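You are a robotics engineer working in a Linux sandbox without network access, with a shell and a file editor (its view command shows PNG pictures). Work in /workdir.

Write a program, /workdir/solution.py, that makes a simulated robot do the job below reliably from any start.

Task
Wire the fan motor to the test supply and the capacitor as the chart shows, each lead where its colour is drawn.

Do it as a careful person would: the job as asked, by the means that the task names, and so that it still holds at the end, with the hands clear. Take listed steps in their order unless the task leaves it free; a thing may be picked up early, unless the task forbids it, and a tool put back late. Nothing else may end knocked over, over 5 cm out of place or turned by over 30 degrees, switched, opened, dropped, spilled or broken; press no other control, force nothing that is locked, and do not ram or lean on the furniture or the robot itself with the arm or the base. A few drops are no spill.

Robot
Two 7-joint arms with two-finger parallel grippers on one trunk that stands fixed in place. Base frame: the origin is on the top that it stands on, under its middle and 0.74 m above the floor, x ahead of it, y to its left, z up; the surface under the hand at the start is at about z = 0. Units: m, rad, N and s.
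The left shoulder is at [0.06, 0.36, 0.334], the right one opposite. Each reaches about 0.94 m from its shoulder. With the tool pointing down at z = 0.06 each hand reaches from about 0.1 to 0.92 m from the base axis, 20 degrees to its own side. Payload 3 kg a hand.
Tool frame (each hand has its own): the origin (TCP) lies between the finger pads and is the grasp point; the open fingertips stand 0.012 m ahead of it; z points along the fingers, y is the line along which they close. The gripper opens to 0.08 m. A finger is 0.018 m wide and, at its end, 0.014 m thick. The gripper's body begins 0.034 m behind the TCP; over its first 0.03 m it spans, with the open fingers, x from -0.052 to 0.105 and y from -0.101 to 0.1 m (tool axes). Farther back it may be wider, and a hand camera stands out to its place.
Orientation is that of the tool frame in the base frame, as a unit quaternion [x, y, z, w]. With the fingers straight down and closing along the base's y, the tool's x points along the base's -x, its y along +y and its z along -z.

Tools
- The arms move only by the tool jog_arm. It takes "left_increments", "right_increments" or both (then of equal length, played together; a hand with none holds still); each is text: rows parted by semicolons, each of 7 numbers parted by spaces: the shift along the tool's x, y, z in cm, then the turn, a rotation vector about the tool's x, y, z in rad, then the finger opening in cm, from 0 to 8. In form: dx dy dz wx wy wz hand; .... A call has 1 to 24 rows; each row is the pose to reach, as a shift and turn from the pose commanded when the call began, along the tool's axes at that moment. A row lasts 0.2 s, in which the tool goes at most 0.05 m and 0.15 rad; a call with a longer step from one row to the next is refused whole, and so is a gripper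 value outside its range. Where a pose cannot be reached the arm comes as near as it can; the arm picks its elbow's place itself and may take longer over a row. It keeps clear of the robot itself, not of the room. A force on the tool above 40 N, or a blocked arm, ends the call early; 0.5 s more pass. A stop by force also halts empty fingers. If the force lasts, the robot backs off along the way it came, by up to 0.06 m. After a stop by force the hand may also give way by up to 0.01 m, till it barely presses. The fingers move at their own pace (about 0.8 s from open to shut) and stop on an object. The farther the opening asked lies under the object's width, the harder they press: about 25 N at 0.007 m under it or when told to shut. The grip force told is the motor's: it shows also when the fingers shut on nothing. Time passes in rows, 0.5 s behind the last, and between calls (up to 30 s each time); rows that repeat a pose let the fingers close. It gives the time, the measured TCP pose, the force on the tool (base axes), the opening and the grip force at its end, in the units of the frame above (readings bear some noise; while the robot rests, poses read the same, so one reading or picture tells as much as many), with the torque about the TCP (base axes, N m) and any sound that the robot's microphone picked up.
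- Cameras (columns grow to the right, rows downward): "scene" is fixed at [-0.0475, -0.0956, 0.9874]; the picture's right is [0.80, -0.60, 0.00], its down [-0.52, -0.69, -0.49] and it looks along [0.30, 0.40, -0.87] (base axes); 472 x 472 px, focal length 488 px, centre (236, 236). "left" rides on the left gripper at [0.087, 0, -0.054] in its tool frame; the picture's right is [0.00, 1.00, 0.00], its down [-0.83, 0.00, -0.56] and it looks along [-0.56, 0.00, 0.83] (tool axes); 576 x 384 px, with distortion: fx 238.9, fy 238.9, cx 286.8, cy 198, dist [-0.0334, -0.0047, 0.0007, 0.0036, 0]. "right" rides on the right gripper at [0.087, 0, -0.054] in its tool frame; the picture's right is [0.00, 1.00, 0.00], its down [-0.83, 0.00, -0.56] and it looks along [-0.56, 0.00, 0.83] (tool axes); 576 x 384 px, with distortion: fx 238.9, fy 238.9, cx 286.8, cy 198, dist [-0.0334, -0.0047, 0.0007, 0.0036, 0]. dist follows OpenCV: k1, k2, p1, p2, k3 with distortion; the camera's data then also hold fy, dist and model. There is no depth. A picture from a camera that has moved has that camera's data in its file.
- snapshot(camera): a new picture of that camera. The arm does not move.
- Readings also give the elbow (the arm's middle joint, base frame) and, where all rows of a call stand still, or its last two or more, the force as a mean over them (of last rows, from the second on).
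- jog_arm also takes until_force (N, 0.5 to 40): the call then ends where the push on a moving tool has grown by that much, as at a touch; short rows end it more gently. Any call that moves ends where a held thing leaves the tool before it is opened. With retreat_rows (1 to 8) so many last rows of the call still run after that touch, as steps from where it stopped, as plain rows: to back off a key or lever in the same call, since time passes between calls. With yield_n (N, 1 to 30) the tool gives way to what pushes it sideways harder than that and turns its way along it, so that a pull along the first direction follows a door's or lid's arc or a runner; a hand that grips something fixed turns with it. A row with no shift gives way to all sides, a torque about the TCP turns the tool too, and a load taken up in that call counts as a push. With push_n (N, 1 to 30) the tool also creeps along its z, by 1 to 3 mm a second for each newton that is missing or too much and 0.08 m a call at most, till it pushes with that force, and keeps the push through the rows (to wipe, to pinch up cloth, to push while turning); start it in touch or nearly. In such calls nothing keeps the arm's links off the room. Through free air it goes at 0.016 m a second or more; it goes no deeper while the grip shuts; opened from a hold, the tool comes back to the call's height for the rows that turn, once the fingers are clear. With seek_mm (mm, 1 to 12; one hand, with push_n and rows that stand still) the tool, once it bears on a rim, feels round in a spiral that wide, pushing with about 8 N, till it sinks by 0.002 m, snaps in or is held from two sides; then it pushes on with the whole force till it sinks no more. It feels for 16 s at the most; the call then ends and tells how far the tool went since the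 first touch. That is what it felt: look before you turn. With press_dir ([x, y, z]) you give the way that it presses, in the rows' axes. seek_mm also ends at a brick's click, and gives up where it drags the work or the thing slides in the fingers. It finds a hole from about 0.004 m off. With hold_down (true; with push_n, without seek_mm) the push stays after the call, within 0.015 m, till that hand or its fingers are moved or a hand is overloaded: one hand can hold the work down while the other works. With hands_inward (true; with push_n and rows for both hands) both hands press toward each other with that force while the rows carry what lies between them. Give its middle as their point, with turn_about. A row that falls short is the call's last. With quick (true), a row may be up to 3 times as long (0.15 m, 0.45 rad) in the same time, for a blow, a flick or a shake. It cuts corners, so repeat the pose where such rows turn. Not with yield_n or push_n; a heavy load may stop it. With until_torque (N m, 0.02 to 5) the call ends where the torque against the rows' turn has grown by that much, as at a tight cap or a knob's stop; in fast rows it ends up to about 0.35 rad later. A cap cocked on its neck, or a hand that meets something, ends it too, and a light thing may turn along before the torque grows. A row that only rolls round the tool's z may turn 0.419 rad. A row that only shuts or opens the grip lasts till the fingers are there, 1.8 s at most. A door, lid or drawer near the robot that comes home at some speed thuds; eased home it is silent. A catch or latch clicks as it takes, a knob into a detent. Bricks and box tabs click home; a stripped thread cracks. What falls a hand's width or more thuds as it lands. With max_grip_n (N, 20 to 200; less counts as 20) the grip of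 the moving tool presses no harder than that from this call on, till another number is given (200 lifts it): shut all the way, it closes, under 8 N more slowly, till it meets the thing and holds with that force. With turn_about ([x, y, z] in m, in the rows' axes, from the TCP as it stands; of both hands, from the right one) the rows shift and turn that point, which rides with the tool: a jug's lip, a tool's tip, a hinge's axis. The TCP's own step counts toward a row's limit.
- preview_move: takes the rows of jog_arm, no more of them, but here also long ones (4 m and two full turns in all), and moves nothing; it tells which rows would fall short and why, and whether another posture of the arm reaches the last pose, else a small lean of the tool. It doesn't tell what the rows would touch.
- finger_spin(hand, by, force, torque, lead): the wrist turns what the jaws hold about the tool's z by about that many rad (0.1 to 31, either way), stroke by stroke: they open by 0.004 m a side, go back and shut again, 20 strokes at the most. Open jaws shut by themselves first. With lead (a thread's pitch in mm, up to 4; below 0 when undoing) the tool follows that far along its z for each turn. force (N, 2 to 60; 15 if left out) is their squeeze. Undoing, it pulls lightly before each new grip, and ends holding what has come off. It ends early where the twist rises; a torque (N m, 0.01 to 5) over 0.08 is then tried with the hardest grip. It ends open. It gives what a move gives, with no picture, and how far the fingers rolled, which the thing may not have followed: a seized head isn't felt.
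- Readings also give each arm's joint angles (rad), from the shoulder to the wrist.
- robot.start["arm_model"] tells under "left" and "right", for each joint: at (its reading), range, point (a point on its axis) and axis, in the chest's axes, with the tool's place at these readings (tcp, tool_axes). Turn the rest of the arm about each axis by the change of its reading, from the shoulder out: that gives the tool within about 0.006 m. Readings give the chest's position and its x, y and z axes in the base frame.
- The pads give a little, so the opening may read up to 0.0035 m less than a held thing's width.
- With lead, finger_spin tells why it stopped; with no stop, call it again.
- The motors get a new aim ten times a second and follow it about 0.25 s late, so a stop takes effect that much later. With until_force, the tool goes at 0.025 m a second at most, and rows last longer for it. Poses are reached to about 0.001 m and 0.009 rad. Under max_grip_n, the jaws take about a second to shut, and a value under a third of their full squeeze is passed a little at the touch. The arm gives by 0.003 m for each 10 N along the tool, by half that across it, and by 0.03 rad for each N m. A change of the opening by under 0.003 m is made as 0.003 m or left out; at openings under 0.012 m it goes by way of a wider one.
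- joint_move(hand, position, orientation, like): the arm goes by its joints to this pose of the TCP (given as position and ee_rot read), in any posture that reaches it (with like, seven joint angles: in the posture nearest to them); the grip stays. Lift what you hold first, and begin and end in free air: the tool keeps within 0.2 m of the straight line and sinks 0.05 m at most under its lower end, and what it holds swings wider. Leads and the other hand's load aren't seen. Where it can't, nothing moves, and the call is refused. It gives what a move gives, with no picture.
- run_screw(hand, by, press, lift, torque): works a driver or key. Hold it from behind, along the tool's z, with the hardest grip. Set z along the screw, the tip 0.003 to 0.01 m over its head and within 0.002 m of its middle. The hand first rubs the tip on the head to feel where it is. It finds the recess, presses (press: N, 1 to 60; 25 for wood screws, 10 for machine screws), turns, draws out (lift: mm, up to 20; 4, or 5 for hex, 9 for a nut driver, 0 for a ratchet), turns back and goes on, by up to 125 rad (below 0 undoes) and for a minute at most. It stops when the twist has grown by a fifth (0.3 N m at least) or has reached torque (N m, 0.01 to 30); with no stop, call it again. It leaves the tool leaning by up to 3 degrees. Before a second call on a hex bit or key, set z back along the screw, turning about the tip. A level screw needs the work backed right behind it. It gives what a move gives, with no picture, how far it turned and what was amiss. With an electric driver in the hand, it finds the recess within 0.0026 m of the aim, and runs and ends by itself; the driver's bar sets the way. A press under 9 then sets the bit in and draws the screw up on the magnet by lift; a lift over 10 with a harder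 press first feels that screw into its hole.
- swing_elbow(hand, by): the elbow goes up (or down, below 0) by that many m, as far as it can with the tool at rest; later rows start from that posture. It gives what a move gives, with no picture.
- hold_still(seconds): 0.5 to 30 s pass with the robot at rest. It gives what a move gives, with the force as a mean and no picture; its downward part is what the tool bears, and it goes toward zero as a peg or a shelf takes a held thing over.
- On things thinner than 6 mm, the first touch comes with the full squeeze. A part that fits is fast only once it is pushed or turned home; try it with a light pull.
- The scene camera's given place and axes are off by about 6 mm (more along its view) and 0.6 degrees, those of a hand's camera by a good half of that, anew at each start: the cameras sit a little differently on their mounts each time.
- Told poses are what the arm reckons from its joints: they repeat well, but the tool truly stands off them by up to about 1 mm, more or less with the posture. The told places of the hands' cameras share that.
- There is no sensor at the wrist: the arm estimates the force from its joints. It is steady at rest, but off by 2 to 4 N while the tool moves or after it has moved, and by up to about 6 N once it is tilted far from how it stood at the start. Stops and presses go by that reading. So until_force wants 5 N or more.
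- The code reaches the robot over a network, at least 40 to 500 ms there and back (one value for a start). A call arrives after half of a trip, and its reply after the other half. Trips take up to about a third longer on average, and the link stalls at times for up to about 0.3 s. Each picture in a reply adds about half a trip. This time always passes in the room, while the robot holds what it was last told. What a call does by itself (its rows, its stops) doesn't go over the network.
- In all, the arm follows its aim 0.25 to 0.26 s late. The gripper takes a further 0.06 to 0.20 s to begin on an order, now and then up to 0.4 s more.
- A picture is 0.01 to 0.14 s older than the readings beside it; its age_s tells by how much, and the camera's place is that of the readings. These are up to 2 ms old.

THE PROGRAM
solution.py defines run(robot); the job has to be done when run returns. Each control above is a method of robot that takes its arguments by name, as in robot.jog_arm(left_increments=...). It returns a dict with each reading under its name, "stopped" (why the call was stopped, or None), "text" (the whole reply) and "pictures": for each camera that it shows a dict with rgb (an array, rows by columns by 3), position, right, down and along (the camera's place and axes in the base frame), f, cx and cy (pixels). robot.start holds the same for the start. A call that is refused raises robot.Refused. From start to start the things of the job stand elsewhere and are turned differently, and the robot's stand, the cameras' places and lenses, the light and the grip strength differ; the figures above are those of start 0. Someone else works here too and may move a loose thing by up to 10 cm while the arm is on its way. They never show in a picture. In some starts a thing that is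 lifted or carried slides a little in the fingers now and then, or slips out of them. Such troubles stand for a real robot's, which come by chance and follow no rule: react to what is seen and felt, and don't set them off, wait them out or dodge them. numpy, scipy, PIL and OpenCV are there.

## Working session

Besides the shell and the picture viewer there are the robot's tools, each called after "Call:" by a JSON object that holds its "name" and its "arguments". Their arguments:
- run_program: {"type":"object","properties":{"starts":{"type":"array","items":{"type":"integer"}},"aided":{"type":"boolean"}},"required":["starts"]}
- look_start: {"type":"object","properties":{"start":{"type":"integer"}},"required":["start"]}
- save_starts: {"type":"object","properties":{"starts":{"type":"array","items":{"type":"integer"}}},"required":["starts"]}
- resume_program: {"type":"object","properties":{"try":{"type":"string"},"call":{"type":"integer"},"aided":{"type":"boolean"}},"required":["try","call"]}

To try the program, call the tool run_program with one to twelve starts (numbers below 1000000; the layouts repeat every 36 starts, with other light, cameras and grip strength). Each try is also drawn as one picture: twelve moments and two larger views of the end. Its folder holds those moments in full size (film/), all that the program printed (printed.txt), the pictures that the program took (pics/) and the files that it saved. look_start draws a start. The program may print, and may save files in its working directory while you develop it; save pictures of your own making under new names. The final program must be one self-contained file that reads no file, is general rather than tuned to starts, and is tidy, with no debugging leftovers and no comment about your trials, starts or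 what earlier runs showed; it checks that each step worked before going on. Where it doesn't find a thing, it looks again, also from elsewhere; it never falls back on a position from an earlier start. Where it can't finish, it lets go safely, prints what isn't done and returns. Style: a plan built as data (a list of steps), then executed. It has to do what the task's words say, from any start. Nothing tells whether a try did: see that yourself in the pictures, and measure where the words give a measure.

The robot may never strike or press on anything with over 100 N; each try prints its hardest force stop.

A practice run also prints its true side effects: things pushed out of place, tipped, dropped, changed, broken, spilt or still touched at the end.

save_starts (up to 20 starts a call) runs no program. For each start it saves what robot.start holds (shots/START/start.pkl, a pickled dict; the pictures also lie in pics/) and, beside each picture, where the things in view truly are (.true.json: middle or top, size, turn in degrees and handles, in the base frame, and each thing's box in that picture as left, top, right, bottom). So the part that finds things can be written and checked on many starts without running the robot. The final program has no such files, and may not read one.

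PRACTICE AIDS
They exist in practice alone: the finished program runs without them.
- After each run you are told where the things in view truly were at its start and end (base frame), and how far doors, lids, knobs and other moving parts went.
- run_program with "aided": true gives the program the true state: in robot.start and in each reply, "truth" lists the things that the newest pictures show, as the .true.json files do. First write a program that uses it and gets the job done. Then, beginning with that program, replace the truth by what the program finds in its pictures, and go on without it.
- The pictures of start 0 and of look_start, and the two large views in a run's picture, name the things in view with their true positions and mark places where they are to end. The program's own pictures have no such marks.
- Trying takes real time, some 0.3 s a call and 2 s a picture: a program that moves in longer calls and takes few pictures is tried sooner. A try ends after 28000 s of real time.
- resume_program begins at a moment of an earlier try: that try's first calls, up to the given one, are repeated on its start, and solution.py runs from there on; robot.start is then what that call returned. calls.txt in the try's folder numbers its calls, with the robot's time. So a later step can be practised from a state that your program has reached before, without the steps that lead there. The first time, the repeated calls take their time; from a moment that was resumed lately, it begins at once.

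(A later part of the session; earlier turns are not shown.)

```bash
cd /workdir; cat src/plan.py
```

```text
# ---------------------------------------------------------------- planning

# A way to hold a lead: with the camera over the cable (flip 0) or over the pin (flip 1), the fingers leaning toward the
# pin by pitch, so far back from the plug's front, their tips reaching so far below its axis. A hold on the cable has a
# site: its spot (x, y, yaw) in the plug's frame.
Hold = namedtuple("Hold", "flip pitch back dip site", defaults=[None])
# A way to take or set a plug: the tool's poses on the way in, the fingers' opening, postures for the first pose, their costs.
Way = namedtuple("Way", "hand hold plug poses opening postures costs")
# A way to take a plug, a way to set it, and the postures from above the plug to before its goal.
Route = namedtuple("Route", "take put path cost")

PLUG_HOLDS = [Hold(flip, np.radians(pitch), back, 0.004)
              for flip, pitches in ((0, (10, 18, 25, 31)), (1, (0, 6, 12, 20, 35)))
              for pitch in pitches for back in (0.012, 0.016, 0.02)]
MOVE_HOLDS = [Hold(flip, np.radians(pitch), back, 0.004)
              for flip, pitches in ((0, (-40, -20, 0, 20)), (1, (-15, 0, 20, 40))) for pitch in pitches for back in (0.012, 0.022)]
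CABLE_HOLDS = [Hold(flip, np.radians(pitch), 0.0, 0.0058) for flip in (0, 1) for pitch in (0, 15, -15)]
SKEWS = (0.0, -0.55, 0.55)
WIDE, OPEN, AJAR = 0.034, 0.026, 0.02
HOVER, LOW, HIGH = 0.06, 0.035, 0.085
LANES = grid(np.arange(-0.08, 0.6, 0.02), np.arange(-0.14, 1.0, 0.02), [0.0])
STAGES = grid(np.arange(0.02, 0.45, 0.025), np.arange(-0.04, 0.92, 0.025), np.arange(-4, 5) * PI / 6)
STAGE_OUTLINE = np.array([(PIN, 0), (-BODY / 2, 0), (-BODY - BOOT, 0), (-0.08, 0)])


def grasp(frame, hold):
    """The tool's pose that holds a plug."""
    origin, axes = frame
    if hold.site:
        origin, axes = origin + axes @ [*hold.site[:2], 0], axes @ turn(2, hold.site[2])
    rise = 0.012 * np.cos(hold.pitch) + 0.009 * abs(np.sin(hold.pitch)) - hold.dip
    return (origin + axes @ [-hold.back - rise * np.tan(hold.pitch), 0, rise],
            axes @ turn(1, -hold.pitch) @ DOWN @ turn(2, PI * hold.flip))


def held_frame(pose, hold):
    """The frame of a plug that the tool holds."""
    position, axes = grasp((np.zeros(3), np.eye(3)), hold)
    return pose[0] - pose[1] @ axes.T @ position, pose[1] @ axes.T


def tightness(own, room):
    """A cost for small gaps between the tool and the robot or the room."""
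    return 2 * np.exp(-own.clip(0) / 0.008) + 2 * np.exp(-room.clip(0) / 0.004) + BARRED * ((own < 0) | (room < 0.0005))


class Planner:
    """Finds routes for the plugs. It shuns the tool's poses at which something has gone wrong."""

    def __init__(self, body, bench):
        self.body, self.bench = body, bench
        self.failures = []
        self.lanes = None

    def doubt(self, pose):
        return sum(4 * np.exp(-(norm(pose[0] - position) / 0.025) ** 2 - (angle_between(pose[1], axes) / 0.3) ** 2)
                   for position, axes in self.failures)

    def way(self, hand, hold, plug, poses, opening, cost):
        body = self.body
        with body.alone(hand):
            q = body.postures(hand, poses[0])
            if not len(q):
                return []
            paths, lost = body.track(hand, q, [between(a, b, share) for a, b in zip(poses, poses[1:]) for share in (0, 0.5, 1)])
            costs = body.strain(hand, paths.reshape(-1, 7)).reshape(len(q), -1).max(1) + BARRED * lost
        costs += cost + (hand == "right") + self.doubt(poses[-1])
        return [Way(hand, hold, plug, poses, opening, q[costs < BARRED], costs[costs < BARRED])] if costs.min() < BARRED else []

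    def ways_to_socket(self, socket):
        """The best ways to push a plug into a socket, a few for each kind of hold."""
        self.bench.set_clutter()
        options = [(hold, roll, gap) for hold in PLUG_HOLDS for roll in np.radians(np.arange(-40, 41, 10)) for gap in (0.003, 0.008)]
        paths = []
        for hold, roll, gap in options:
            home = grasp((self.bench.mouth(socket), turn(0, roll)), hold)
            before = shifted(home, -(PIN + gap) * EX)
            paths.append([shifted(before, 0.035 * EZ), before, home])
        costs = tightness(*self.body.tool_clearance(sum(paths, []), AJAR)).reshape(-1, 3).max(1)
        costs += [0.5 * abs(roll) + 0.3 * (gap < 0.005) + 30 * abs(hold.back - 0.016) for hold, roll, gap in options]
        ways, tried = [], set()
        for i in np.argsort(costs)[:(costs < BARRED).sum()]:
            hold, roll, _ = options[i]
            for hand in HANDS:
                if (hand, hold[:2], roll) not in tried and sum((way.hand, way.hold[:2]) == (hand, hold[:2]) for way in ways) < 2:
                    tried.add((hand, hold[:2], roll))
                    ways += self.way(hand, hold, None, paths[i], AJAR, costs[i])
        return ways

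    def snag(self, plug, pose, opening):
        """A cost for cables that lie where the fingers come down."""
        across = pose[1][:2, 1]
        cost = 0
        for lead in self.bench.loose:
            along, aside = np.abs((lead.cable[:, :2] - pose[0][:2]) @ [[-across[1], across[0]], across]).T
            cost += 3 * ((along < 0.015) & (aside < opening / 2 + 0.016) & (aside >= 0.008 * (lead.colour == plug.colour))).any()
        return cost

    def ways_to_plug(self, plug, grips, skews=(0.0,)):
        """The ways to take a plug off the bench, or to lay it there, with the given pairs of hand and hold.
        Fingers that come down askew turn the plug as they shut."""
        ways = []
        for hand, hold in grips:
            options = []
            for skew in skews:
                pose = grasp(lying(plug.spot), hold._replace(back=0, site=(-hold.back, 0, skew)) if skew else hold)
                opening = WIDE if skew else OPEN
                for above, cost in ((shifted(pose, HOVER * EZ), 0), (withdrawn(pose, HOVER), 0.3)):
                    own, room = self.body.tool_clearance([above, between(above, pose, 0.5), pose], opening)
                    cost += tightness(own, room - 0.002).max() + 3 * abs(skew) + self.snag(plug, pose, opening)
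                    options.append((cost + self.doubt(pose), cost, [above, pose], opening))
            _, cost, poses, opening = min(options, key=lambda option: option[0])
            if cost < BARRED:
                ways += self.way(hand, hold, plug, poses, opening, cost)
        return ways

    def ways_to_move(self, plug):
        """The ways to take a plug that is only to be laid elsewhere: by its body, or by the cable near it."""
        self.bench.set_clutter(plug)
        ways = self.ways_to_plug(plug, [(hand, hold) for hand in HANDS for hold in MOVE_HOLDS], SKEWS)
        self.bench.set_clutter()
        sites = 0
        for count, spot in list(enumerate(plug.cable))[1:-1:2]:
            site = (*(spot - plug.spot)[:2] @ turn(2, plug.spot[2])[:2, :2], spot[2] - plug.spot[2])
            found = self.ways_to_plug(plug, [(hand, hold._replace(site=site)) for hand in HANDS for hold in CABLE_HOLDS])
            ways += [way._replace(costs=way.costs + 2.5 + 0.4 * count + 2 * abs(way.hold.pitch)) for way in found]
            sites += bool(found)
            if sites == 3:
                break
        return sorted(ways, key=lambda way: way.costs.min())

    def leeway(self, colour, hold):
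        """The gaps that a carried plug must keep: to the room, and the slack in its lead."""
        origin, axes = held_frame((np.zeros(3), np.eye(3)), hold)
        ends = np.array([origin + axes[:, 0] * x for x in (PIN, 0, -BODY - BOOT)])
        anchor = self.bench.anchor(colour)

        def spare(positions, frames):
            points = positions[:, None] + ends @ np.swapaxes(frames, 1, 2)
            slack = TETHER + 0.03 - norm(points[:, 2] - (points[:, 2] if anchor is None else anchor))
            return np.c_[self.body.room(points), slack]
        return spare

    def lane(self, begin, end, height):
        """Points along the bench between two places that lead round the panels' front, so that a cable stays free."""
        if self.lanes is None:
            supply, motor, capacitor = np.c_[self.bench.panels, np.zeros(3)]
            blocks = [Box((0, -0.055, -1), (1, 0.055, 1), panel) for panel in (supply, capacitor)]
            blocks += [Box((0, -0.085, -1), (1, 0.1, 1), motor), Box((-1, -0.06, -1), (0.09, 0.06, 1)),
                       Box((-1, -0.09, -1), (0.09, 0.09, 1), self.body.arms["left"].shoulder)]
            toll = 1 + 8 * np.exp(-np.min([block.distance(LANES) for block in blocks], 0) / 0.02)
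            lengths = gaps(LANES, LANES)
            self.lanes = lengths * (lengths < 0.046) * (toll + toll[:, None])
        first, last = gaps(np.array([begin, end]), LANES).argmin(1)
        previous, nodes = dijkstra(self.lanes, indices=last, return_predecessors=True)[1], [first]
        while nodes[-1] != last:
            nodes.append(previous[nodes[-1]])
        points = np.vstack([begin, LANES[nodes[1:-1]] + height * EZ, end])
        points[1:-1] = (points[:-2] + 2 * points[1:-1] + points[2:]) / 4
        return points

    def carrying(self, begin, end, hold, height):
        """The tool's poses as it carries a plug from one pose to another, turning it the short way before the panels."""
        (begin, first), (end, last) = held_frame(begin, hold), held_frame(end, hold)
        middle = np.array([-BODY / 2, 0, 0])
        points = self.lane(begin + first @ middle, end + last @ middle, height)
        lengths = np.r_[0, np.cumsum(norm(np.diff(points, axis=0)))] + 1e-6
        faces, across = self.bench.panels.T
        passing = (points[:, 0] < faces.max()) & (points[:, 1] > across[2] - 0.03) & (points[:, 1] < across[0] + 0.03)
        turned = min(max(np.r_[lengths[passing], 1][0], 0.06), lengths[-1])
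        spin = angle_between(first, last)
        effort = lengths / 0.025 + spin / 0.2 * ramp(lengths, 0, turned)
        poses = []
        for length in np.interp(np.linspace(0, effort[-1], int(effort[-1]) + 3), effort, lengths):
            axes = between((begin, first), (end, last), min(length / turned, 1))[1]
            poses.append(grasp((np.array([np.interp(length, lengths, part) for part in points.T]) - axes @ middle, axes), hold))
        return poses

    def join(self, take, put):
        """The route by a way to take a plug and a way to set it. It keeps low, so that the plug's mate stays where it lies,
        unless the plug has to pass over its seated mate."""
        body, hand, colour = self.body, take.hand, take.plug.colour
        self.bench.set_clutter(take.plug)
        passing = put.plug is None and self.bench.due(colour) == 1
        lifted = between(*take.poses, 0.0 if passing else 0.55)
        arrived = between(*put.poses[:2], 0.0 if passing else 0.55 if put.plug else 0.8)
        carried = self.carrying(lifted, arrived, take.hold, HIGH if passing else LOW)
        poses = take.poses + carried + put.poses[1:] + put.poses[:1]
        free = np.pad(np.ones(len(carried) - 2, bool), (3, len(put.poses) + 1))
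        with body.alone(hand):
            path, cost = body.ease(hand, poses, free, self.leeway(colour, take.hold))
        path = np.vstack([path[0], path[2:2 + len(carried)]])
        print("DBG   route", take.plug.colour, take.plug.spot.round(3), hand, take.hold.flip, round(np.degrees(take.hold.pitch)), take.hold.back, take.hold.site and np.round(take.hold.site, 2), "cost", round(take.costs.min(), 1), round(put.costs.min(), 1), round(cost, 1), len(path))
        return Route(take, put, path, cost + take.costs.min() + put.costs.min() + 0.1 * body.effort(hand, path[0]))

    def route(self, takes, puts, count=8):
        """The best route by some ways to take a plug and some to set it, or None."""
        pairs = [(take, put) for take in takes for put in puts if take[:2] == put[:2]]
        costs = np.array([(take.costs[:, None] + put.costs + 0.7 * norm(take.postures[:, None] - put.postures)).min()
                          for take, put in pairs])
        best = None
        for _ in range(min(count, len(pairs))):
            take, put = pairs[costs.argmin()]
            if best and costs.min() > best.cost - 1:
                break
            costs[costs.argmin()] = np.inf
            costs += [0.7 * (way.plug is take.plug and (way.hand, way.hold.flip) == (take.hand, take.hold.flip)) for way, _ in pairs]
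            route = self.join(take, put)
            if route.cost < (best.cost if best else BARRED):
                best = route
        return best

    def crossing(self, plug, mate, socket):
        """Whether seating this plug first would swing its mate in before the panels, where it is hard to get at."""
        return (mate.spot - plug.spot) @ heading(plug.spot[2] + PI / 2) * (self.bench.panels[1, 1] - self.bench.mouth(socket)[1]) > 0

    def route_to_socket(self, plugs, socket, puts):
        takes = []
        for plug in plugs:
            self.bench.set_clutter(plug)
            cost = 5 * any(self.crossing(plug, mate, socket) for mate in plugs)
            takes += [way._replace(costs=way.costs + cost) for way in self.ways_to_plug(plug, {put[:2] for put in puts}, SKEWS)]
        return self.route(takes, puts)

    def stages(self, plug, puts):
        """Open spots to which a plug can be moved and from which it can be taken to its socket, the nearest first."""
        body, bench = self.body, self.bench
        bench.set_clutter(plug)
        outline = place(STAGES, STAGE_OUTLINE)
        strewn = np.vstack([np.zeros((1, 3))] + [np.vstack([lead.cable, middle_of(lead.spot)]) for lead in bench.loose
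                                                 if lead.colour != plug.colour])
        free = np.min([body.room(outline, -1.0).min(1), gaps(outline[..., :2], strewn[:, :2])[:, :3].min((1, 2)),
                       norm(outline - body.arms["left"].shoulder * [1, 1, 0]).min(1) - 0.12, outline[..., 0].min(1) + 0.03], 0)
        shift = norm(STAGES[:, :2] - plug.spot[:2])
        costs = 12 * shift + 0.8 * np.abs(STAGES[:, 2] - wrap(plug.spot[2])) + 0.3 * np.abs(STAGES[:, 2]) + 5 * np.exp(-free.clip(0) / 0.025)
        costs += 0.5 * len(self.failures) * body.random.random(len(STAGES)) + BARRED * ((shift < 0.03) | (np.abs(STAGES[:, 2] - wrap(plug.spot[2])) > 3))
        anchor = bench.anchor(plug.colour)
        if anchor is not None:
            costs += BARRED * (np.abs(norm(outline[:, 2] - anchor) - 0.16) > 0.1)
        tried, holds = [], {put.hold for put in puts}
        for spot in STAGES[np.argsort(costs)[:min((costs < BARRED).sum(), 1500)]]:
            if any(norm(spot[:2] - old[:2]) < 0.06 and abs(wrap(spot[2] - old[2])) < 0.6 for old in tried):
                continue
            bench.set_clutter(plug)
            own, room = body.tool_clearance([grasp(lying(spot), hold) for hold in holds], 2 * OPEN)
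            if np.minimum(own - 0.02, room - 0.01).max() > 0:
                tried.append(spot)
                yield plug._replace(spot=spot, cable=plug.cable[:0])

    def route_to_stage(self, takes, puts):
        """A route that lays a plug where it can be taken for one of the ways to its socket."""
        for plug in {id(take.plug): take.plug for take in takes}.values():
            chosen = [take for take in takes if take.plug is plug][:8]
            for _, stage in zip(range(12), self.stages(plug, puts)):
                lays = self.ways_to_plug(stage, {take[:2] for take in chosen})
                if lays and self.route(self.ways_to_plug(stage, {put[:2] for put in puts}), puts, 2):
                    route = self.route(chosen, lays, 3)
                    if route:
                        return route
        return None
```

```bash
cd /workdir; cat src/task.py; cat src/bench.py
```

```text
# ---------------------------------------------------------------- the job

class Job:
    def __init__(self, robot):
        self.body = Body(robot)
        self.bench = Bench(self.body)
        self.planner = Planner(self.body, self.bench)
        self.held = None
        self.offset = np.zeros(3)

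    def aim(self, way):
        """Looks at what is to be taken from close by; gives the pose that takes it."""
        bench, hold, (colour, spot, _, _) = self.bench, way.hold, way.plug
        view = bench.picture(way.hand)
        bench.note(way.hand, view)
        if hold.site:
            expected = np.r_[place(spot, np.array([hold.site]))[0, :2], spot[2] + hold.site[2]]
            found, sure = fit_cable(view, colour_maps(view)[colour], expected)
        else:
            expected = spot
            found, sure = fit_plug(view, colour_maps(view), colour, middle_of(spot)[:2], spot[2] + np.arange(-3, 4) * 0.12, 0.014)
            bench.set_clutter(min(bench.plugs(colour), key=lambda seen: norm(seen.spot[:2] - found[:2]), default=None))
        print("DBG aim", ((found - expected) * [1000, 1000, 57]).round(1), round(sure, 2))
        if sure < 0.45:
            bench.loose = [plug for plug in bench.loose if plug is not way.plug]
            raise Trouble(f"the {colour} lead is not where it was")
        (position, axes), spin = way.poses[1], turn(2, found[2] - expected[2])
        return lying(found)[0] + spin @ (position - lying(expected)[0]), spin @ axes

    def take(self, route):
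        """Takes a plug or its cable off the bench."""
        body, bench, way = self.body, self.bench, route.take
        hand, colour = way.hand, way.plug.colour
        bench.set_clutter()
        body.go(hand, route.path[0])
        body.grip(hand, way.opening)
        pose = self.aim(way)
        above = shifted(pose, 0.35 * (way.poses[0][0] - way.poses[1][0]))
        own, room = body.tool_clearance([above, pose], way.opening)
        if min(own.min(), room.min()) < -0.002:
            raise Trouble(f"there is no room to take the {colour} lead")
        bench.taken += 1
        if body.glide(hand, above):
            body.glide(hand, pose, step=0.005, until_force=12)
        self.offset = (body.pose(hand)[0] - pose[0]) @ pose[1]
        if norm(self.offset) > 0.0045:
            print("DBG down", (self.offset * 1000).round(1), body.state[hand + "_ft_force"], body.state["stopped"])
            body.glide(hand, way.poses[0], until_force=30)
            raise Trouble(f"the fingers did not get down to the {colour} lead")
        body.grip(hand, 0)
        self.held = route
        DEBUG(self, "grip")
        self.check_grip()

    def holding(self):
        way = self.held.take
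        width = self.body.width(way.hand)
        return 0.001 < width < 0.007 if way.hold.site else 0.0105 < width < 0.0145

    def check_grip(self):
        if not self.holding():
            print("DBG width", self.body.width(self.held.take.hand))
            raise Trouble(f"the fingers do not hold the {self.held.take.plug.colour} lead")

    def carry(self, path):
        self.body.sweep(self.held.take.hand, path, 18)
        self.check_grip()

    def release(self, away):
        hand = self.held.take.hand
        self.body.grip(hand, AJAR)
        self.held = None
        self.body.glide(hand, away, until_force=25)

    def lay(self, way):
        """Lays what is held on the bench, and looks how it came to lie."""
        if self.body.glide(way.hand, between(*way.poses, 0.7)):
            self.body.glide(way.hand, between(*way.poses, 0.98), step=0.005, until_force=8)
        self.bench.loose = [way.plug if plug is self.held.take.plug else plug for plug in self.bench.loose]
        self.release(way.poses[0])
        self.bench.note(way.hand, self.bench.picture(way.hand))

    def push_in(self, socket, way):
        body, hand = self.body, way.hand
        gate, before, home = (shifted(pose, pose[1] @ self.offset) for pose in way.poses)
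        if not (body.glide(hand, before, step=0.005, until_force=12) or body.glide(hand, before, until_force=12)):
            print("DBG before", ((body.pose(hand)[0] - before[0]) * 1000).round(1), body.state["text"][-300:])
            body.glide(hand, gate, until_force=25)
            raise Trouble(f"the hand did not get before {socket}")
        DEBUG(self, "before")
        reply = body.jog(hand, [body.pose(hand)] * 3, push_n=30, seek_mm=4, press_dir=(EX @ body.pose(hand)[1]).tolist())
        print("DBG push", socket, ((body.pose(hand)[0] - home[0]) * 1000).round(1), "snap" in reply["text"], (reply["stopped"] or "")[28:90])
        if "snap" not in reply["text"]:
            body.glide(hand, before, gate, step=0.005, until_force=35)
            raise Trouble(f"the plug did not snap into {socket}")
        self.release(shifted(body.pose(hand), gate[0] - before[0] - 0.008 * EX))
        self.bench.seated.add(socket)

    def let_go(self):
        """Lays what the hand still holds back where it came from, or else on what is under it."""
        body, (way, _, path, _) = self.body, self.held
        try:
            self.check_grip()
            passed = norm(body.arms[way.hand].pose(path)[0] - body.pose(way.hand)[0]).argmin()
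            self.carry(path[max(passed, 1):0:-1])
            self.lay(way)
        except Trouble:
            pose = body.pose(way.hand)
            if self.holding():
                body.glide(way.hand, shifted(pose, (0.02 - pose[0][2]) * EZ), step=0.005, until_force=8)
            self.release(shifted(pose, max(0.075 - pose[0][2], 0) * EZ))

    def plug_in(self, socket):
        """Seats a plug of the charted colour; one that lies awkwardly is first moved into the open."""
        bench, planner = self.bench, self.planner
        planner.failures = []
        for _ in range(12):
            at_stake = []
            try:
                plugs = bench.search(bench.chart[socket])
                puts = planner.ways_to_socket(socket)
                route = planner.route_to_socket(plugs, socket, puts)
                if not route and puts:
                    takes = sorted((way for plug in plugs for way in planner.ways_to_move(plug)), key=lambda way: way.costs.min())
                    route = planner.route_to_stage(takes, puts)
                if not route:
                    print("no way", socket, len(puts), [(plug.spot.round(3).tolist(), len(plug.cable)) for plug in plugs])
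                    break
                at_stake = route.take.poses[-1:]
                self.take(route)
                at_stake = route.put.poses[-1:]
                self.carry(route.path[1:])
                if route.put.plug is None:
                    return self.push_in(socket, route.put)
                self.lay(route.put)
            except Trouble as why:
                print(why)
                planner.failures += at_stake
                if self.held:
                    self.let_go()
        print(f"no plug is in {socket}")


def run(robot):
    job = Job(robot)
    job.bench.survey()
    job.bench.read_chart()
    DEBUG(job, "survey")
    for socket in ("FEED", "LINK", "OUT", "START", "NEUTRAL", "COMMON", "LIVE", "MAIN"):
        job.plug_in(socket)
    for hand in HANDS:
        job.body.park(hand)
    DEBUG(job, "end")


# ---------------------------------------------------------------- looking round

CAMERA = np.array([0.087, 0, -0.054])
CAMERA_DROP = np.radians(56)  # how far the camera looks down when the fingers point straight down
# Where the panels and the chart may stand, until they are found.
PANEL_AREA = [Box((0.2, 0.12, 0), (0.45, 0.76, 0.135)),
              Box((0, 0.17, -0.07), (0.3, 0.71, 0), (0.36, 0, 0.14), turn(1, -np.radians(68))),
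              Box((-2, 0.98, 0), (2, 2, 2)), Box((0.15, -0.9, 0), (0.9, -0.08, 0.15)), Box((0.35, -0.9, 0), (0.9, -0.05, 0.27))]
# Places from which to look for the sockets, and where to aim.
SOCKET_VIEWS = (((0.05, 0.68, 0.18), (0.25, 0.58, 0.04)), ((0.06, 0.6, 0.15), (0.25, 0.53, 0.04)),
                ((0.11, 0.13, 0.2), (0.25, 0.25, 0.04)), ((0.08, 0.16, 0.16), (0.25, 0.27, 0.04)),
                ((0.02, 0.72, 0.14), (0.25, 0.64, 0.04)), ((0.1, 0.08, 0.15), (0.25, 0.22, 0.04)),
                ((0.03, 0.57, 0.2), (0.25, 0.5, 0.04)))
SPOTS = grid(np.arange(-0.08, 0.6, 0.025), np.arange(-0.14, 1.0, 0.025), [HALF])
TETHER = 0.3  # how far apart the boots of a lead's plugs may be taken

# A loose plug: its spot (x, y, yaw), spots along its cable, and how often a lead had been taken when it was seen.
Plug = namedtuple("Plug", "colour spot cable seen")


def camera_pose(eye, yaw, drop, roll=0.0):
    """The tool's pose that puts its camera at the eye, looking along yaw and down by drop."""
    axes = turn(2, yaw) @ turn(1, drop) @ turn(0, roll) @ turn(1, -CAMERA_DROP) @ DOWN
    return eye - axes @ CAMERA, axes


def poses_to_see(eye, target):
    """Tool poses that show the target from about the eye, the truest first."""
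    outward = np.sign(eye[1] - 0.36)
    poses = []
    for shift in ((0, 0, 0), (0, 0, 0.02), (0, 0.02 * outward, 0), (0, 0.03 * outward, 0.03), (-0.03, 0.03 * outward, 0.05)):
        place_of_eye = np.add(eye, shift)
        x, y, z = unit(target - place_of_eye)
        poses += [camera_pose(place_of_eye, np.arctan2(y, x), np.arcsin(-z) + tip, roll)
                  for tip in (0, 0.2, -0.2) for roll in (0, 0.3, -0.3)]
    return poses


def in_sight(pose, points):
    """How well a hand's camera shows points on the bench, from 0 to 1, if nothing stands between."""
    eye = pose[0] + pose[1] @ CAMERA
    ahead, side, up = ((points - eye) @ pose[1] @ DOWN @ turn(1, CAMERA_DROP)).T
    framed = (np.abs(side) < 1.05 * ahead) & (up > -0.68 * ahead) & (up < 0.25 * ahead)
    return framed * ramp(norm(points - eye), 0.5, 0.2) * ramp(unit(eye - points)[:, 2], 0.55, 0.9)


def lying(spot):
    """The frame of a plug on the bench: at the front of its body, x along the pin."""
    return np.r_[spot[:2], HALF], turn(2, spot[2])


class Bench:
    """What is known of the bench, and the ways to find out more."""

    def __init__(self, body):
        self.body = body
        self.mounts = {hand: np.zeros(6) for hand in HANDS}
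        self.views = [(hand, View(body.state["pictures"][hand])) for hand in HANDS]
        self.sightings = []
        self.panels = None
        self.chart = None
        self.loose = []
        self.taken = 0
        self.seated = set()
        self.outlooks = []
        body.furniture = PANEL_AREA

    def mouth(self, socket):
        return socket_places(self.panels)[list(NAMES).index(socket)]

    def anchor(self, colour):
        """The boot of the plug of this colour that is already seated, if there is one."""
        return next((self.mouth(s) - (BODY + BOOT) * EX for s in self.seated if self.chart[s] == colour), None)

    def plugs(self, colour):
        return [plug for plug in self.loose if plug.colour == colour]

    def due(self, colour):
        """How many plugs of a colour must still lie loose."""
        return 2 - sum(self.chart[socket] == colour for socket in self.seated)

    def set_clutter(self, target=None):
        """Counts all plugs but the target as obstacles."""
        self.body.clutter = (
            [Box((-BODY - BOOT - 0.01, -0.008, -0.012), (0, 0.008, 0.008), self.mouth(socket)) for socket in self.seated]
            + [Box((-BODY - BOOT / 2, -HALF, -HALF), (0, HALF, HALF), *lying(plug.spot)) for plug in self.loose if plug is not target])

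    def picture(self, hand):
        return View(self.body.robot.snapshot(camera=hand)["pictures"][hand], self.mounts[hand])

    def look(self, hand, poses):
        """A picture from the first of the poses that the hand can get to, or None."""
        body = self.body
        body.park(other(hand))
        own, room = body.tool_clearance(poses, body.width(hand))
        for i in np.flatnonzero((own > 0.014) & (room > 0.012))[:40]:
            q = body.postures(hand, poses[i])
            if len(q):
                try:
                    body.go(hand, q[(body.effort(hand, q) + body.strain(hand, q)).argmin()])
                    return self.picture(hand)
                except Trouble as why:
                    print(why)
        return None

    def survey(self):
        """Finds the sockets, and with their help how the cameras sit on the hands."""
        body, rings, pads = self.body, np.zeros((0, 3)), []
        for hand in HANDS:
            body.grip(hand, 0.03)
        body.park("right")
        pads += self.pads("right", self.picture("right"))
        for count, (eye, target) in enumerate(SOCKET_VIEWS, 1):
            view = self.look("left", poses_to_see(eye, target))
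            if view is None:
                continue
            self.views.append(("left", view))
            pads += self.pads("left", view)
            rings = np.vstack([rings] + [ring[0] for ring in find_rings(view, (0.15, 0.08), (0.36, 0.8))])
            if count < 4 or len(rings) < 4:
                continue
            panels = match_panels(rings)[0]
            for _ in range(3):
                sockets = [(hand, view, *seen) for hand, view in self.views[2:] for seen in sight_sockets(view, panels)]
                panels, mounts = adjust(sockets + pads, panels)
            if np.bincount([PANEL[seen[2]] for seen in sockets], minlength=3).min() >= 3:
                self.panels, self.mounts, body.furniture = panels, mounts, furniture(panels)
                for hand, view in self.views:
                    view.correct(mounts[hand])
                return
        raise Trouble("the sockets were not found")

    def pads(self, hand, view):
        return [(hand, view, *seen) for seen in sight_pads(view, *self.body.pose(hand), self.body.width(hand))]

    def read_chart(self):
        origin, axes = easel_frame(self.panels)
        dots = origin + 0.18 * axes[:, 0]
        for shift in ((-0.24, 0, 0.08), (-0.2, -0.05, 0.14), (-0.2, 0.05, 0.14), (-0.26, -0.08, 0.0)):
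            view = self.look("left", poses_to_see(dots + shift, dots + 0.04 * EZ))
            self.chart = view and read_chart(view, self.panels)
            if self.chart:
                return
        raise Trouble("the chart could not be read")

    def hidden(self, hand, view, points):
        """Which points lie behind furniture, seated plugs or the robot."""
        body = self.body
        balls = np.vstack([body.arms[hand].balls(body.joints(hand), body.width(hand))[0], body.resting[other(hand)]])
        radii = np.tile(RADII + 0.003 * FINGER, 2)
        keep = norm(balls - view.position) > radii + 0.025
        offsets, rays = balls[keep] - view.position, unit(points - view.position)
        along = np.clip(rays @ offsets.T, 0, norm(points - view.position)[:, None])
        behind = (norm(offsets - along[..., None] * rays[:, None]) < radii[keep]).any(1)
        seated = [Box((-BODY - BOOT, -HALF, -HALF), (0, HALF, HALF), self.mouth(socket)) for socket in self.seated]
        return behind | np.any([box.hides(view.position, points) for box in body.furniture + POLE_BASE + [POLE] + seated], 0)

    def note(self, hand, view, least=0.6):
        """Takes note of the loose plugs in a picture; tells how well it shows each spot of the bench."""
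        def hidden(points):
            return self.hidden(hand, view, points) | (norm(points - view.position) > 0.5)

        def shown(points):
            return in_sight(self.body.pose(hand), points) * ~hidden(points)

        maps, loose = colour_maps(view), []
        for colour in filter(self.due, COLOURS):
            known = self.plugs(colour)
            for spot, _ in find_plugs(view, maps, colour, hidden, least)[:self.due(colour)]:
                cable = trace_cable(view, maps[colour], spot)
                for same in [plug for plug in known if norm(middle_of(plug.spot) - middle_of(spot)) < 0.02]:
                    known = [plug for plug in known if plug is not same]
                    if same.seen == self.taken and len(same.cable) > len(cable) + 2:
                        cable = same.cable
                loose.append(Plug(colour, spot, cable, self.taken))
            known = [plug for plug in known if shown(middle_of(plug.spot)[None])[0] < 0.2]
            loose += known[:self.due(colour) - sum(plug.colour == colour for plug in loose)]
        self.loose = loose
        self.set_clutter()
        return shown(SPOTS)

    def list_outlooks(self):
        """Poses from which the left hand can look down on the bench, with what each of them shows."""
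        foot = self.body.arms["left"].shoulder * [1, 1, 0]
        screens = self.body.furniture + POLE_BASE + [POLE, Box((-0.07, -0.07, 0), (0.07, 0.07, 0.4), foot)]
        for eye in grid(np.arange(0.02, 0.5, 0.09), np.arange(0, 0.95, 0.09), (0.2, 0.3)):
            clear = ~np.any([box.hides(eye, SPOTS) for box in screens], 0)
            poses = [camera_pose(eye, yaw, drop) for yaw in np.arange(8) * PI / 4 for drop in (1.15, 1.55)]
            own, room = self.body.tool_clearance(poses, 0.03)
            self.outlooks += [(pose, in_sight(pose, SPOTS) * clear) for pose, free in zip(poses, (own > 0.03) & (room > 0.02)) if free]

    def search(self, colour):
        """The loose plugs of a colour as they lie now. Looks where they most likely are, from a new place each time."""
        def fresh():
            return [plug for plug in self.plugs(colour) if plug.seen == self.taken]

        if not self.outlooks:
            self.list_outlooks()
        anchor = self.anchor(colour)
        ends = [self.mouth(socket) * [1, 1.5, 1] - 0.22 * EY for socket in NAMES[PANEL != 1] if self.chart[socket] == colour]
        hints = np.array([plug.spot[:2] for plug in self.plugs(colour)] + [end[:2] for end in ends])
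        weight = 0.03 + np.exp(-gaps(SPOTS[:, :2], hints) ** 2 / 0.02).sum(1)
        if anchor is not None:
            weight *= norm(SPOTS - anchor) < TETHER + 0.1
        outlooks = self.outlooks
        for count in range(10):
            if len(fresh()) >= (self.due(colour) if count < 2 else 1):
                break
            outlooks = sorted(outlooks, key=lambda outlook: -outlook[1] @ weight)
            view = self.look("left", [pose for pose, _ in outlooks])
            if view is None:
                break
            outlooks = [outlook for outlook in outlooks if norm(outlook[0][0] + outlook[0][1] @ CAMERA - view.position) > 0.04]
            weight = weight * (1 - 0.9 * ramp(self.note("left", view, 0.6 if count < 3 else 0.48), 0, 0.4))
        if not fresh():
            raise Trouble(f"no loose {colour} plug was found")
        return fresh()
```

```bash
cd /workdir; sed -n 205,234p src/core.py; sed -n 1,20p src/motion.py; cat my/rod.py; cat my/r6.py; cat my/debug.py; cat my/e_head.py; cat my/sol_dev.py
```

```text
            t4 = (np.arccos((l1 ** 2 + l2 ** 2 - norm(home) ** 2) / (2 * l1 * l2))
                  + np.arctan2(upper, crank) + np.arctan2(lower, crank) - 2 * PI)
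            side = np.sign(crank - crank * np.cos(t4) - upper * np.sin(t4))
            rise = np.arcsin((crank * np.sin(t4) - upper * np.cos(t4) - lower) / np.hypot(u[:, 0], u[:, 1]))
        found = []
        for t6 in (rise, PI - rise):
            t6 = (t6 - np.arctan2(u[:, 1], u[:, 0]) + 1.2) % (2 * PI) - 1.2
            r56 = turn(0, PI / 2) @ turn(2, t6)
            v = np.einsum("nij,nj->ni", r56, u)
            t5 = np.arctan2(-v[:, 1] * side, v[:, 0] * side)
            r3 = r6 @ np.swapaxes(turn(0, PI / 2) @ turn(2, t4) @ turn(0, -PI / 2) @ turn(2, t5) @ r56, 1, 2)
            for s in (1, -1):
                found.append(np.stack([np.arctan2(s * r3[:, 1, 2], s * r3[:, 0, 2]),
                                       s * np.arccos(np.clip(r3[:, 2, 2], -1, 1)),
                                       np.arctan2(s * r3[:, 2, 1], -s * r3[:, 2, 0]), t4, t5, t6, t7], 1))
        q = (np.vstack(found) - OFFSETS) * SIGNS
        return q[self.slack(q) > 0]

    def follow(self, q, position, axes):
        """Moves postures by the shortest way to a pose near by; tells which of them get there."""
        for step in range(5):
            points, frames = self.frames(q)
            miss = np.c_[position - points[:, -1],
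                         0.2 * Rotation.from_matrix(axes @ np.swapaxes(frames[:, -1], 1, 2)).as_rotvec()]
            hinges = frames[:, 1:8, :, 2] * SIGNS[:, None] * self.mirror[1]
            jacobian = np.concatenate([np.cross(hinges, points[:, -1:] - points[:, 1:8]), 0.2 * hinges], -1)
            if step < 4:
                square = np.swapaxes(jacobian, 1, 2) @ jacobian + 1e-5 * np.eye(6)
                q = q + np.clip((jacobian @ np.linalg.solve(square, miss[..., None]))[..., 0], -0.2, 0.2)
        return q, norm(miss) < 0.001


# ---------------------------------------------------------------- moving

POLE = Box((-0.022, -0.022, 0), (0.022, 0.022, 1.0), round_about=2)
POLE_BASE = [Box((-0.057, -0.057, 0), (0.057, 0.057, 0.085), round_about=2), Box((-0.13, -0.034, 0.075), (0.086, 0.034, 0.115))]
KEEP_OFF = 0.021  # the gap that the controller keeps between parts of the robot
PARKED = {"left": np.array([-0.8, -0.45, 0, 1.9, 0, 1.5, 0]), "right": np.array([0.0, -0.45, 0, 1.9, 0, 1.5, 0])}
CABLE_LAYER = 0.04  # empty hands travel above the cables
BARRED, TOUCHING = 100.0, 3.5


def other(hand):
    return HANDS[hand == "left"]


class Body:
    """The robot: its readings, its room to move, and its motions. One arm works while the other is parked."""

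    def __init__(self, robot):
# my own offline model of one lead (not used by the solution)
import mujoco, numpy as np
from scipy.spatial.transform import Rotation as R
def rest(N,L):
    D=(L-.1075)/2
    a=np.linspace(0,1,50); leg=np.c_[-D*a,-.008*(3*a*a-2*a**3)]; t=np.linspace(0,np.pi,50)
    P=np.vstack([leg,np.c_[-D-.034*np.sin(t),.026-.034*np.cos(t)],(leg*[1,-1]+[0,.052])[::-1]])
    s=np.r_[0,np.cumsum(np.linalg.norm(np.diff(P,axis=0),axis=1))]; u=np.linspace(0,s[-1],N+1)
    return np.c_[np.interp(u,s,P[:,0]),np.interp(u,s,P[:,1])]
class Rod:
    """plug A at spot; mate on side (+1: to the left of A's pin). plug frame origin = body front."""
    def __init__(s,spot,side,L=.34,EI=1.5e-4,tw=2.,N=16,w=.022,mp=.008,yld=9.,off=(0,0),extra='',end=1,fl=0):
        P=rest(N,L)*[1,side]; d=np.diff(P,axis=0); l=np.linalg.norm(d,axis=1); ang=np.unwrap(np.arctan2(d[:,1],d[:,0])); s.N=N; s.yld=yld; k=EI/l.mean()
        plug=f'<geom type="box" size=".014 .0065 .0065" pos="-.014 0 0" mass="{mp}"/><geom type="capsule" size=".002" fromto="0 0 0 .016 0 0" mass=".001"/><geom type="capsule" size=".003" fromto="-.028 0 0 -.036 0 0" mass=".0002"/>'
        def J(f=1): return ''.join(f'<joint axis="{a}" frictionloss="{fl*k}" stiffness="{kk*f}" damping="{kk*.05}" armature="2e-6"/>' for a,kk in(('0 0 1',k),('0 1 0',k),('1 0 0',k*tw)))
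        x='';prev=0;pos=-.041
        for i in range(N):
            x+=f'<body name="c{i}" pos="{pos} 0 0" euler="0 0 {ang[i]-prev}">{J(end if i==0 else 1)}<geom type="capsule" size=".002" fromto="0 0 0 {l[i]} 0 0" mass="{w*l[i]}"/>'; prev=ang[i]; pos=l[i]
        x+=f'<body name="B" pos="{pos} 0 0" euler="0 0 {-prev}">{J(end)}<body name="B2" pos=".041 0 0">{plug}</body></body>'+'</body>'*N
        ox,oy=off
        box=lambda x0,x1,y0,y1,h:f'<geom type="box" pos="{(x0+x1)/2+ox} {(y0+y1)/2+oy} {h/2}" size="{(x1-x0)/2} {(y1-y0)/2} {h/2}" contype="2" conaffinity="0"/>'
        xml=f'''<mujoco><compiler angle="radian"/><option timestep=".002" integrator="implicitfast"/><default><geom friction=".6" conaffinity="1" solref=".005 1"/></default><worldbody>
<geom type="plane" size="2 2 1"/><geom type="cylinder" size=".1 .1" pos=".06 .36 .1"/>{extra}
<body name="mA" mocap="true"/><body name="mB" mocap="true"/><body name="mF" mocap="true" pos="1 1 1"><geom type="capsule" size=".008" fromto="0 0 0 0 0 .06"/></body>
<body name="A" pos="{spot[0]} {spot[1]} .0066" euler="0 0 {spot[2]}"><freejoint/>{plug}{x}</body></worldbody>
<equality><weld body1="mA" body2="A" relpose="0 0 0 1 0 0 0" active="false" solref=".006 1"/><weld body1="mB" body2="B2" relpose="0 0 0 1 0 0 0" active="false" solref=".006 1"/></equality></mujoco>'''
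        s.m=mujoco.MjModel.from_xml_string(xml); s.d=mujoco.MjData(s.m); mujoco.mj_forward(s.m,s.d); s.ids=[s.m.body(f'c{i}').id for i in range(N)]+[s.m.body('B').id]
        s.body=[s.m.body('A').id,s.m.body('B2').id]; s.step(.3)
    def step(s,t):
        for _ in range(int(t/.02)):
            mujoco.mj_step(s.m,s.d,10)
            if s.yld<9:
                e=(s.d.qpos[7:]-s.m.qpos_spring[7:]).reshape(-1,3); n=np.linalg.norm(e[:,:2],axis=1,keepdims=True)+1e-9
                s.m.qpos_spring[7:]+=(np.c_[e[:,:2]*np.maximum(n-s.yld,0)/n,0*n]).ravel()
    def pose(s,i): return s.d.xpos[s.body[i]].copy(),s.d.xmat[s.body[i]].reshape(3,3).copy()
    def put(s,i,p,a): s.d.mocap_pos[i]=p; s.d.mocap_quat[i]=R.from_matrix(a).as_quat()[[3,0,1,2]]
    def move(s,i,*poses,v=.12):
        cur=s.pose(i); s.put(i,*cur); s.d.eq_active[i]=1
        for p,a in poses:
            p=np.array(p,float); a=a if np.ndim(a)==2 else R.from_euler('ZYX',a,degrees=True).as_matrix()
            rv=R.from_matrix(cur[1].T@a).as_rotvec(); n=int(max(np.linalg.norm(p-cur[0])/v,np.linalg.norm(rv)/1.2)/.02)+1
            for t in np.arange(1,n+1)/n: s.put(i,cur[0]+(p-cur[0])*t,cur[1]@R.from_rotvec(rv*t).as_matrix()); s.step(.02)
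            cur=(p,a)
    def pts(s): return s.d.xpos[s.ids].copy()
    def minr(s):
        P=s.pts(); P=np.vstack([P,(P[1:]+P[:-1])/2]); return np.hypot(P[:,0]-.06,P[:,1]-.36).min()
def plot(curves,f='/workdir/my/z.png',cols=4,y0=.1,y1=.55):
    import cv2; ims=[]; k=700
    for name,Ps in curves:
        W=int((y1-y0)*k); im=np.full((310,W,3),255,np.uint8)
        T=lambda P:np.c_[(y1-P[:,1])*k,(.33-P[:,0])*k]; S=lambda P:np.c_[(y1-P[:,1])*k,305-P[:,2]*k]
        cv2.circle(im,(int((y1-.36)*k),int(.27*k)),int(.1*k),(200,200,200),1); im[205:]=245
        for j,P in enumerate(Ps):
            for F in (T,S): cv2.polylines(im,[F(np.array(P)).astype(np.int32)],False,[(0,0,0),(0,0,255),(255,0,0),(0,160,0)][j%4],1,cv2.LINE_AA)
        cv2.putText(im,name,(3,12),0,.4,(0,0,0),1); im[:,-1]=im[-1]=0; ims.append(im)
    while len(ims)%cols: ims.append(ims[0]*0+255)
    cv2.imwrite(f,np.vstack([np.hstack(ims[i:i+cols]) for i in range(0,len(ims),cols)]))
import sys,itertools; sys.path.insert(0,'/workdir/my'); from rod import *
exec(open('/workdir/my/tri.py').read().split("if __name__")[0])
def dmap(v,c): return ndimage.distance_transform_edt(colour_maps(v)[c]<.6).astype(np.float32)
def cost(v,D,P,cap=6):
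    P=np.vstack([P[:-1]+(P[1:]-P[:-1])*t for t in (.25,.75)]); d=v.sample(D,P)*norm(P-v.position)/v.focal[0]*1000; return np.nanmean(np.minimum(d,cap))
VA=[v for v,_ in views('027_start5',range(5,15))]; DA=[dmap(v,'blue') for v in VA]
VA,DA=VA[1:],DA[1:]
VB=[v for v,_ in views('023_start5',[1,2,3])]; DB={c:[dmap(v,c) for v in VB] for c in('yellow','blue','red')}
def planar(**k):
    r=Rod((.25,.15,0),-1,**k); r.move(0,((.2,.205,.042),(0,0,0)),((.26,.205,.042),(0,0,ROLL)))
    r.move(1,((.259,0,.07),(0,0,0)),((.259,0,.042),(0,0,0))); out=[]
    for sp in (.205,.24,.205,.27,.205,.29,.205,.3,.205): r.move(1,((.259,.205-sp,.042),(0,0,0))); r.step(.4); out.append(r.pts())
    return out
ROLL=0
def helix(y0,y1,r0,r1,**k):
    s=np.sign(y1-y0); r=Rod((.15,y0-.05*s,0),-int(s),**k)
    r.move(0,((.2,y0,.042),(0,0,0)),((.26,y0,.042),(0,0,r0)))
    r.move(1,((.24,y0-.08*s,.09),(0,0,0)),((.24,y0+.08*s,.09),(0,0,0)),((.26,y1,.08),(0,0,r1)),((.235,y1,.042),(0,0,r1)),((.26,y1,.042),(0,0,r1))); r.step(1); return r.pts()
def total(k,show=False):
    Ps=planar(**k); a=np.mean([cost(v,D,P) for v,D,P in zip(VA,DA,Ps)])+500*abs(Ps[0].mean(0)[2]-.022)*0
    H={'yellow':helix(.245,.47,0,-30,**k),'blue':helix(.205,.43,10,0,**k),'red':helix(.665,.51,30,0,**k)}
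    b=[np.mean([cost(v,D,H[c],15) for v,D in zip(VB,DB[c])]) for c in H]
    if show:
        def dr(v,PP):
            im=(255*(v.rgb/255)**.8).astype(np.uint8)[:,:,::-1].copy()
            for P in PP:
                for p in v.project(P): cv2.circle(im,tuple(int(round(x)) for x in p),2,(0,255,0),-1)
            return im
        sheet([dr(VA[i],[Ps[i]]) for i in (0,7,8)]+[dr(v,H.values()) for v in VB],3); print(a,b,Ps[0].mean(0),Ps[-1].mean(0),[np.hypot(*(h[:,:2]-[.06,.36]).T).min() for h in H.values()])
    return a+np.mean(b)/2
if __name__=='__main__':
    rng=np.random.default_rng(0)
    for N in (16,20):
        mk=lambda x:dict(L=x[0]*.01+.34,EI=2e-4*np.exp(x[1]*.6),tw=1.5*np.exp(x[2]*.5),end=5*np.exp(x[3]),yld=.4*np.exp(x[4]*.4),N=N)
        m,sd=np.zeros(5),np.ones(5)
        for it in range(6):
            X=m+sd*rng.normal(size=(20,5)); f=np.array([total(mk(x)) for x in X]); E=X[np.argsort(f)[:5]]; m,sd=E.mean(0),.3*sd+.7*E.std(0)+.05
        print(N,total(mk(m)),mk(m),sd,flush=True)
    total(mk(m),True)
import json,builtins
_log=open('log.txt','w')
def LOG(*a): builtins.print(*a,file=_log,flush=True)
def print(*a,**k):
    LOG(*a)
    if not str(a[0]).startswith('DBG'): builtins.print(*a,**k)
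def DEBUG(job,tag):
    b=job.body; be=job.bench
    if tag=='survey':
        LOG('panels',be.panels.round(4).tolist(),'mounts',{h:(m*1000).round(1).tolist() for h,m in be.mounts.items()},'t',b.state['time_s'],''.join(c[0] for c in be.chart.values()))
        json.dump({'panels':be.panels.tolist(),'mounts':{h:m.tolist() for h,m in be.mounts.items()}},open('cal.json','w'))
    if tag in('grip','before') and 'truth' in b.robot.start:
        hand,colour,hold=job.held.take.hand,job.held.take.plug.colour,job.held.take.hold
        r=b.robot.snapshot(camera=hand); p,a=b.pose(hand); p0,a0=grasp((np.zeros(3),np.eye(3)),hold); F=a@a0.T; o=p-F@p0
        T=[t for t in r['truth'] if t['name']==colour+' plug']
        if T:
            t=min(T,key=lambda t:norm(np.array(t['centre'])-p))
            LOG('  ',tag,'inhand',((np.array(t['centre'])-o)@F*1000+[12,0,0]).round(1),'tilt',t.get('tilt'),'w',b.width(hand),'t',b.state['time_s'])
        else: LOG('  ',tag,'no truth')
    if tag=='end': LOG('end',b.state['time_s'],sorted(be.seated))
import pickle
_pic=Bench.picture; _count=[0]
def _picture(self,hand):
    r=self.body.robot.snapshot(camera=hand); _count[0]+=1
    if self.panels is not None:
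        pickle.dump(dict(hand=hand,pic=r['pictures'][hand],truth=r.get('truth'),state={k:v for k,v in self.body.state.items() if k not in('pictures','truth')},seated=set(self.seated),loose=[tuple(p) for p in self.loose],taken=self.taken,mounts=self.mounts,panels=self.panels,resting=self.body.resting),open(f'snap{_count[0]:02d}.pkl','wb'))
    return View(r['pictures'][hand],self.mounts[hand])
Bench.picture=_picture
_note=Bench.note
def _n(self,hand,view,least=0.6):
    o=_note(self,hand,view,least); LOG('DBG note',_count[0],' '.join(f'{p.colour[:3]}({p.spot[0]:.3f},{p.spot[1]:.3f},{np.degrees(wrap(p.spot[2])):.0f}){len(p.cable)}' for p in self.loose if p.seen==self.taken)); return o
Bench.note=_n
_take=Job.take
def _t(self,route):
    w=route.take; h=w.hold; p=route.put.plug; f=lambda s:f'({s[0]:.3f},{s[1]:.3f},{np.degrees(wrap(s[2])):.0f})'
    LOG(f"GO {w.plug.colour}{f(w.plug.spot)} {w.hand[0]}{h.flip}/{np.degrees(h.pitch):.0f}",'cable%.0f'%(100*np.hypot(*h.site[:2])) if h.site else 'skew' if w.opening==WIDE else '','->',f(p.spot) if p else 'socket',f"cost {route.cost:.1f} t {self.body.state['time_s']:.0f} snap {_count[0]}")
    return _take(self,route)
Job.take=_t
for f in ('src/core','src/motion','src/vision','src/leads','src/panels','src/bench','src/plan','src/task','my/debug'): exec(compile(open(f'/workdir/{f}.py').read(),f,'exec'))
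def setup(robot,n,run):
    import json
    st=pickle.load(open(f'/workdir/shots/{n}/start.pkl','rb'))
    for k in ('arm_model','pictures'):
        if not robot.start.get(k): robot.start[k]=st[k]
    job=Job(robot); b,be=job.body,job.bench
    cal=json.load(open(f'/workdir/runs/{run}/cal.json'))
    be.panels=np.array(cal['panels']); be.mounts={h:np.array(m) for h,m in cal['mounts'].items()}; b.furniture=furniture(be.panels)
    be.chart=dict(LIVE='red',MAIN='red',NEUTRAL='black',COMMON='black',LINK='yellow',FEED='yellow',START='blue',OUT='blue')
    b.opening={h:b.width(h) for h in HANDS}
    return job,b,be
def leads(robot,hand,tag=''):
    for t in robot.snapshot(camera=hand)['truth']:
        if 'lead' in t['name'] and t['name'][0] in 'yb' and 'black' not in t['name'] and t['top_z']>.02: print(tag,t['name'][:3],t['centre'],'minx',min(t['corners']),'top',t['top_z'])
for f in ('src/core','src/motion','src/vision','src/leads','src/panels','src/bench','src/plan','src/task','my/debug'): exec(compile(open(f'/workdir/{f}.py').read(),f,'exec'))
```

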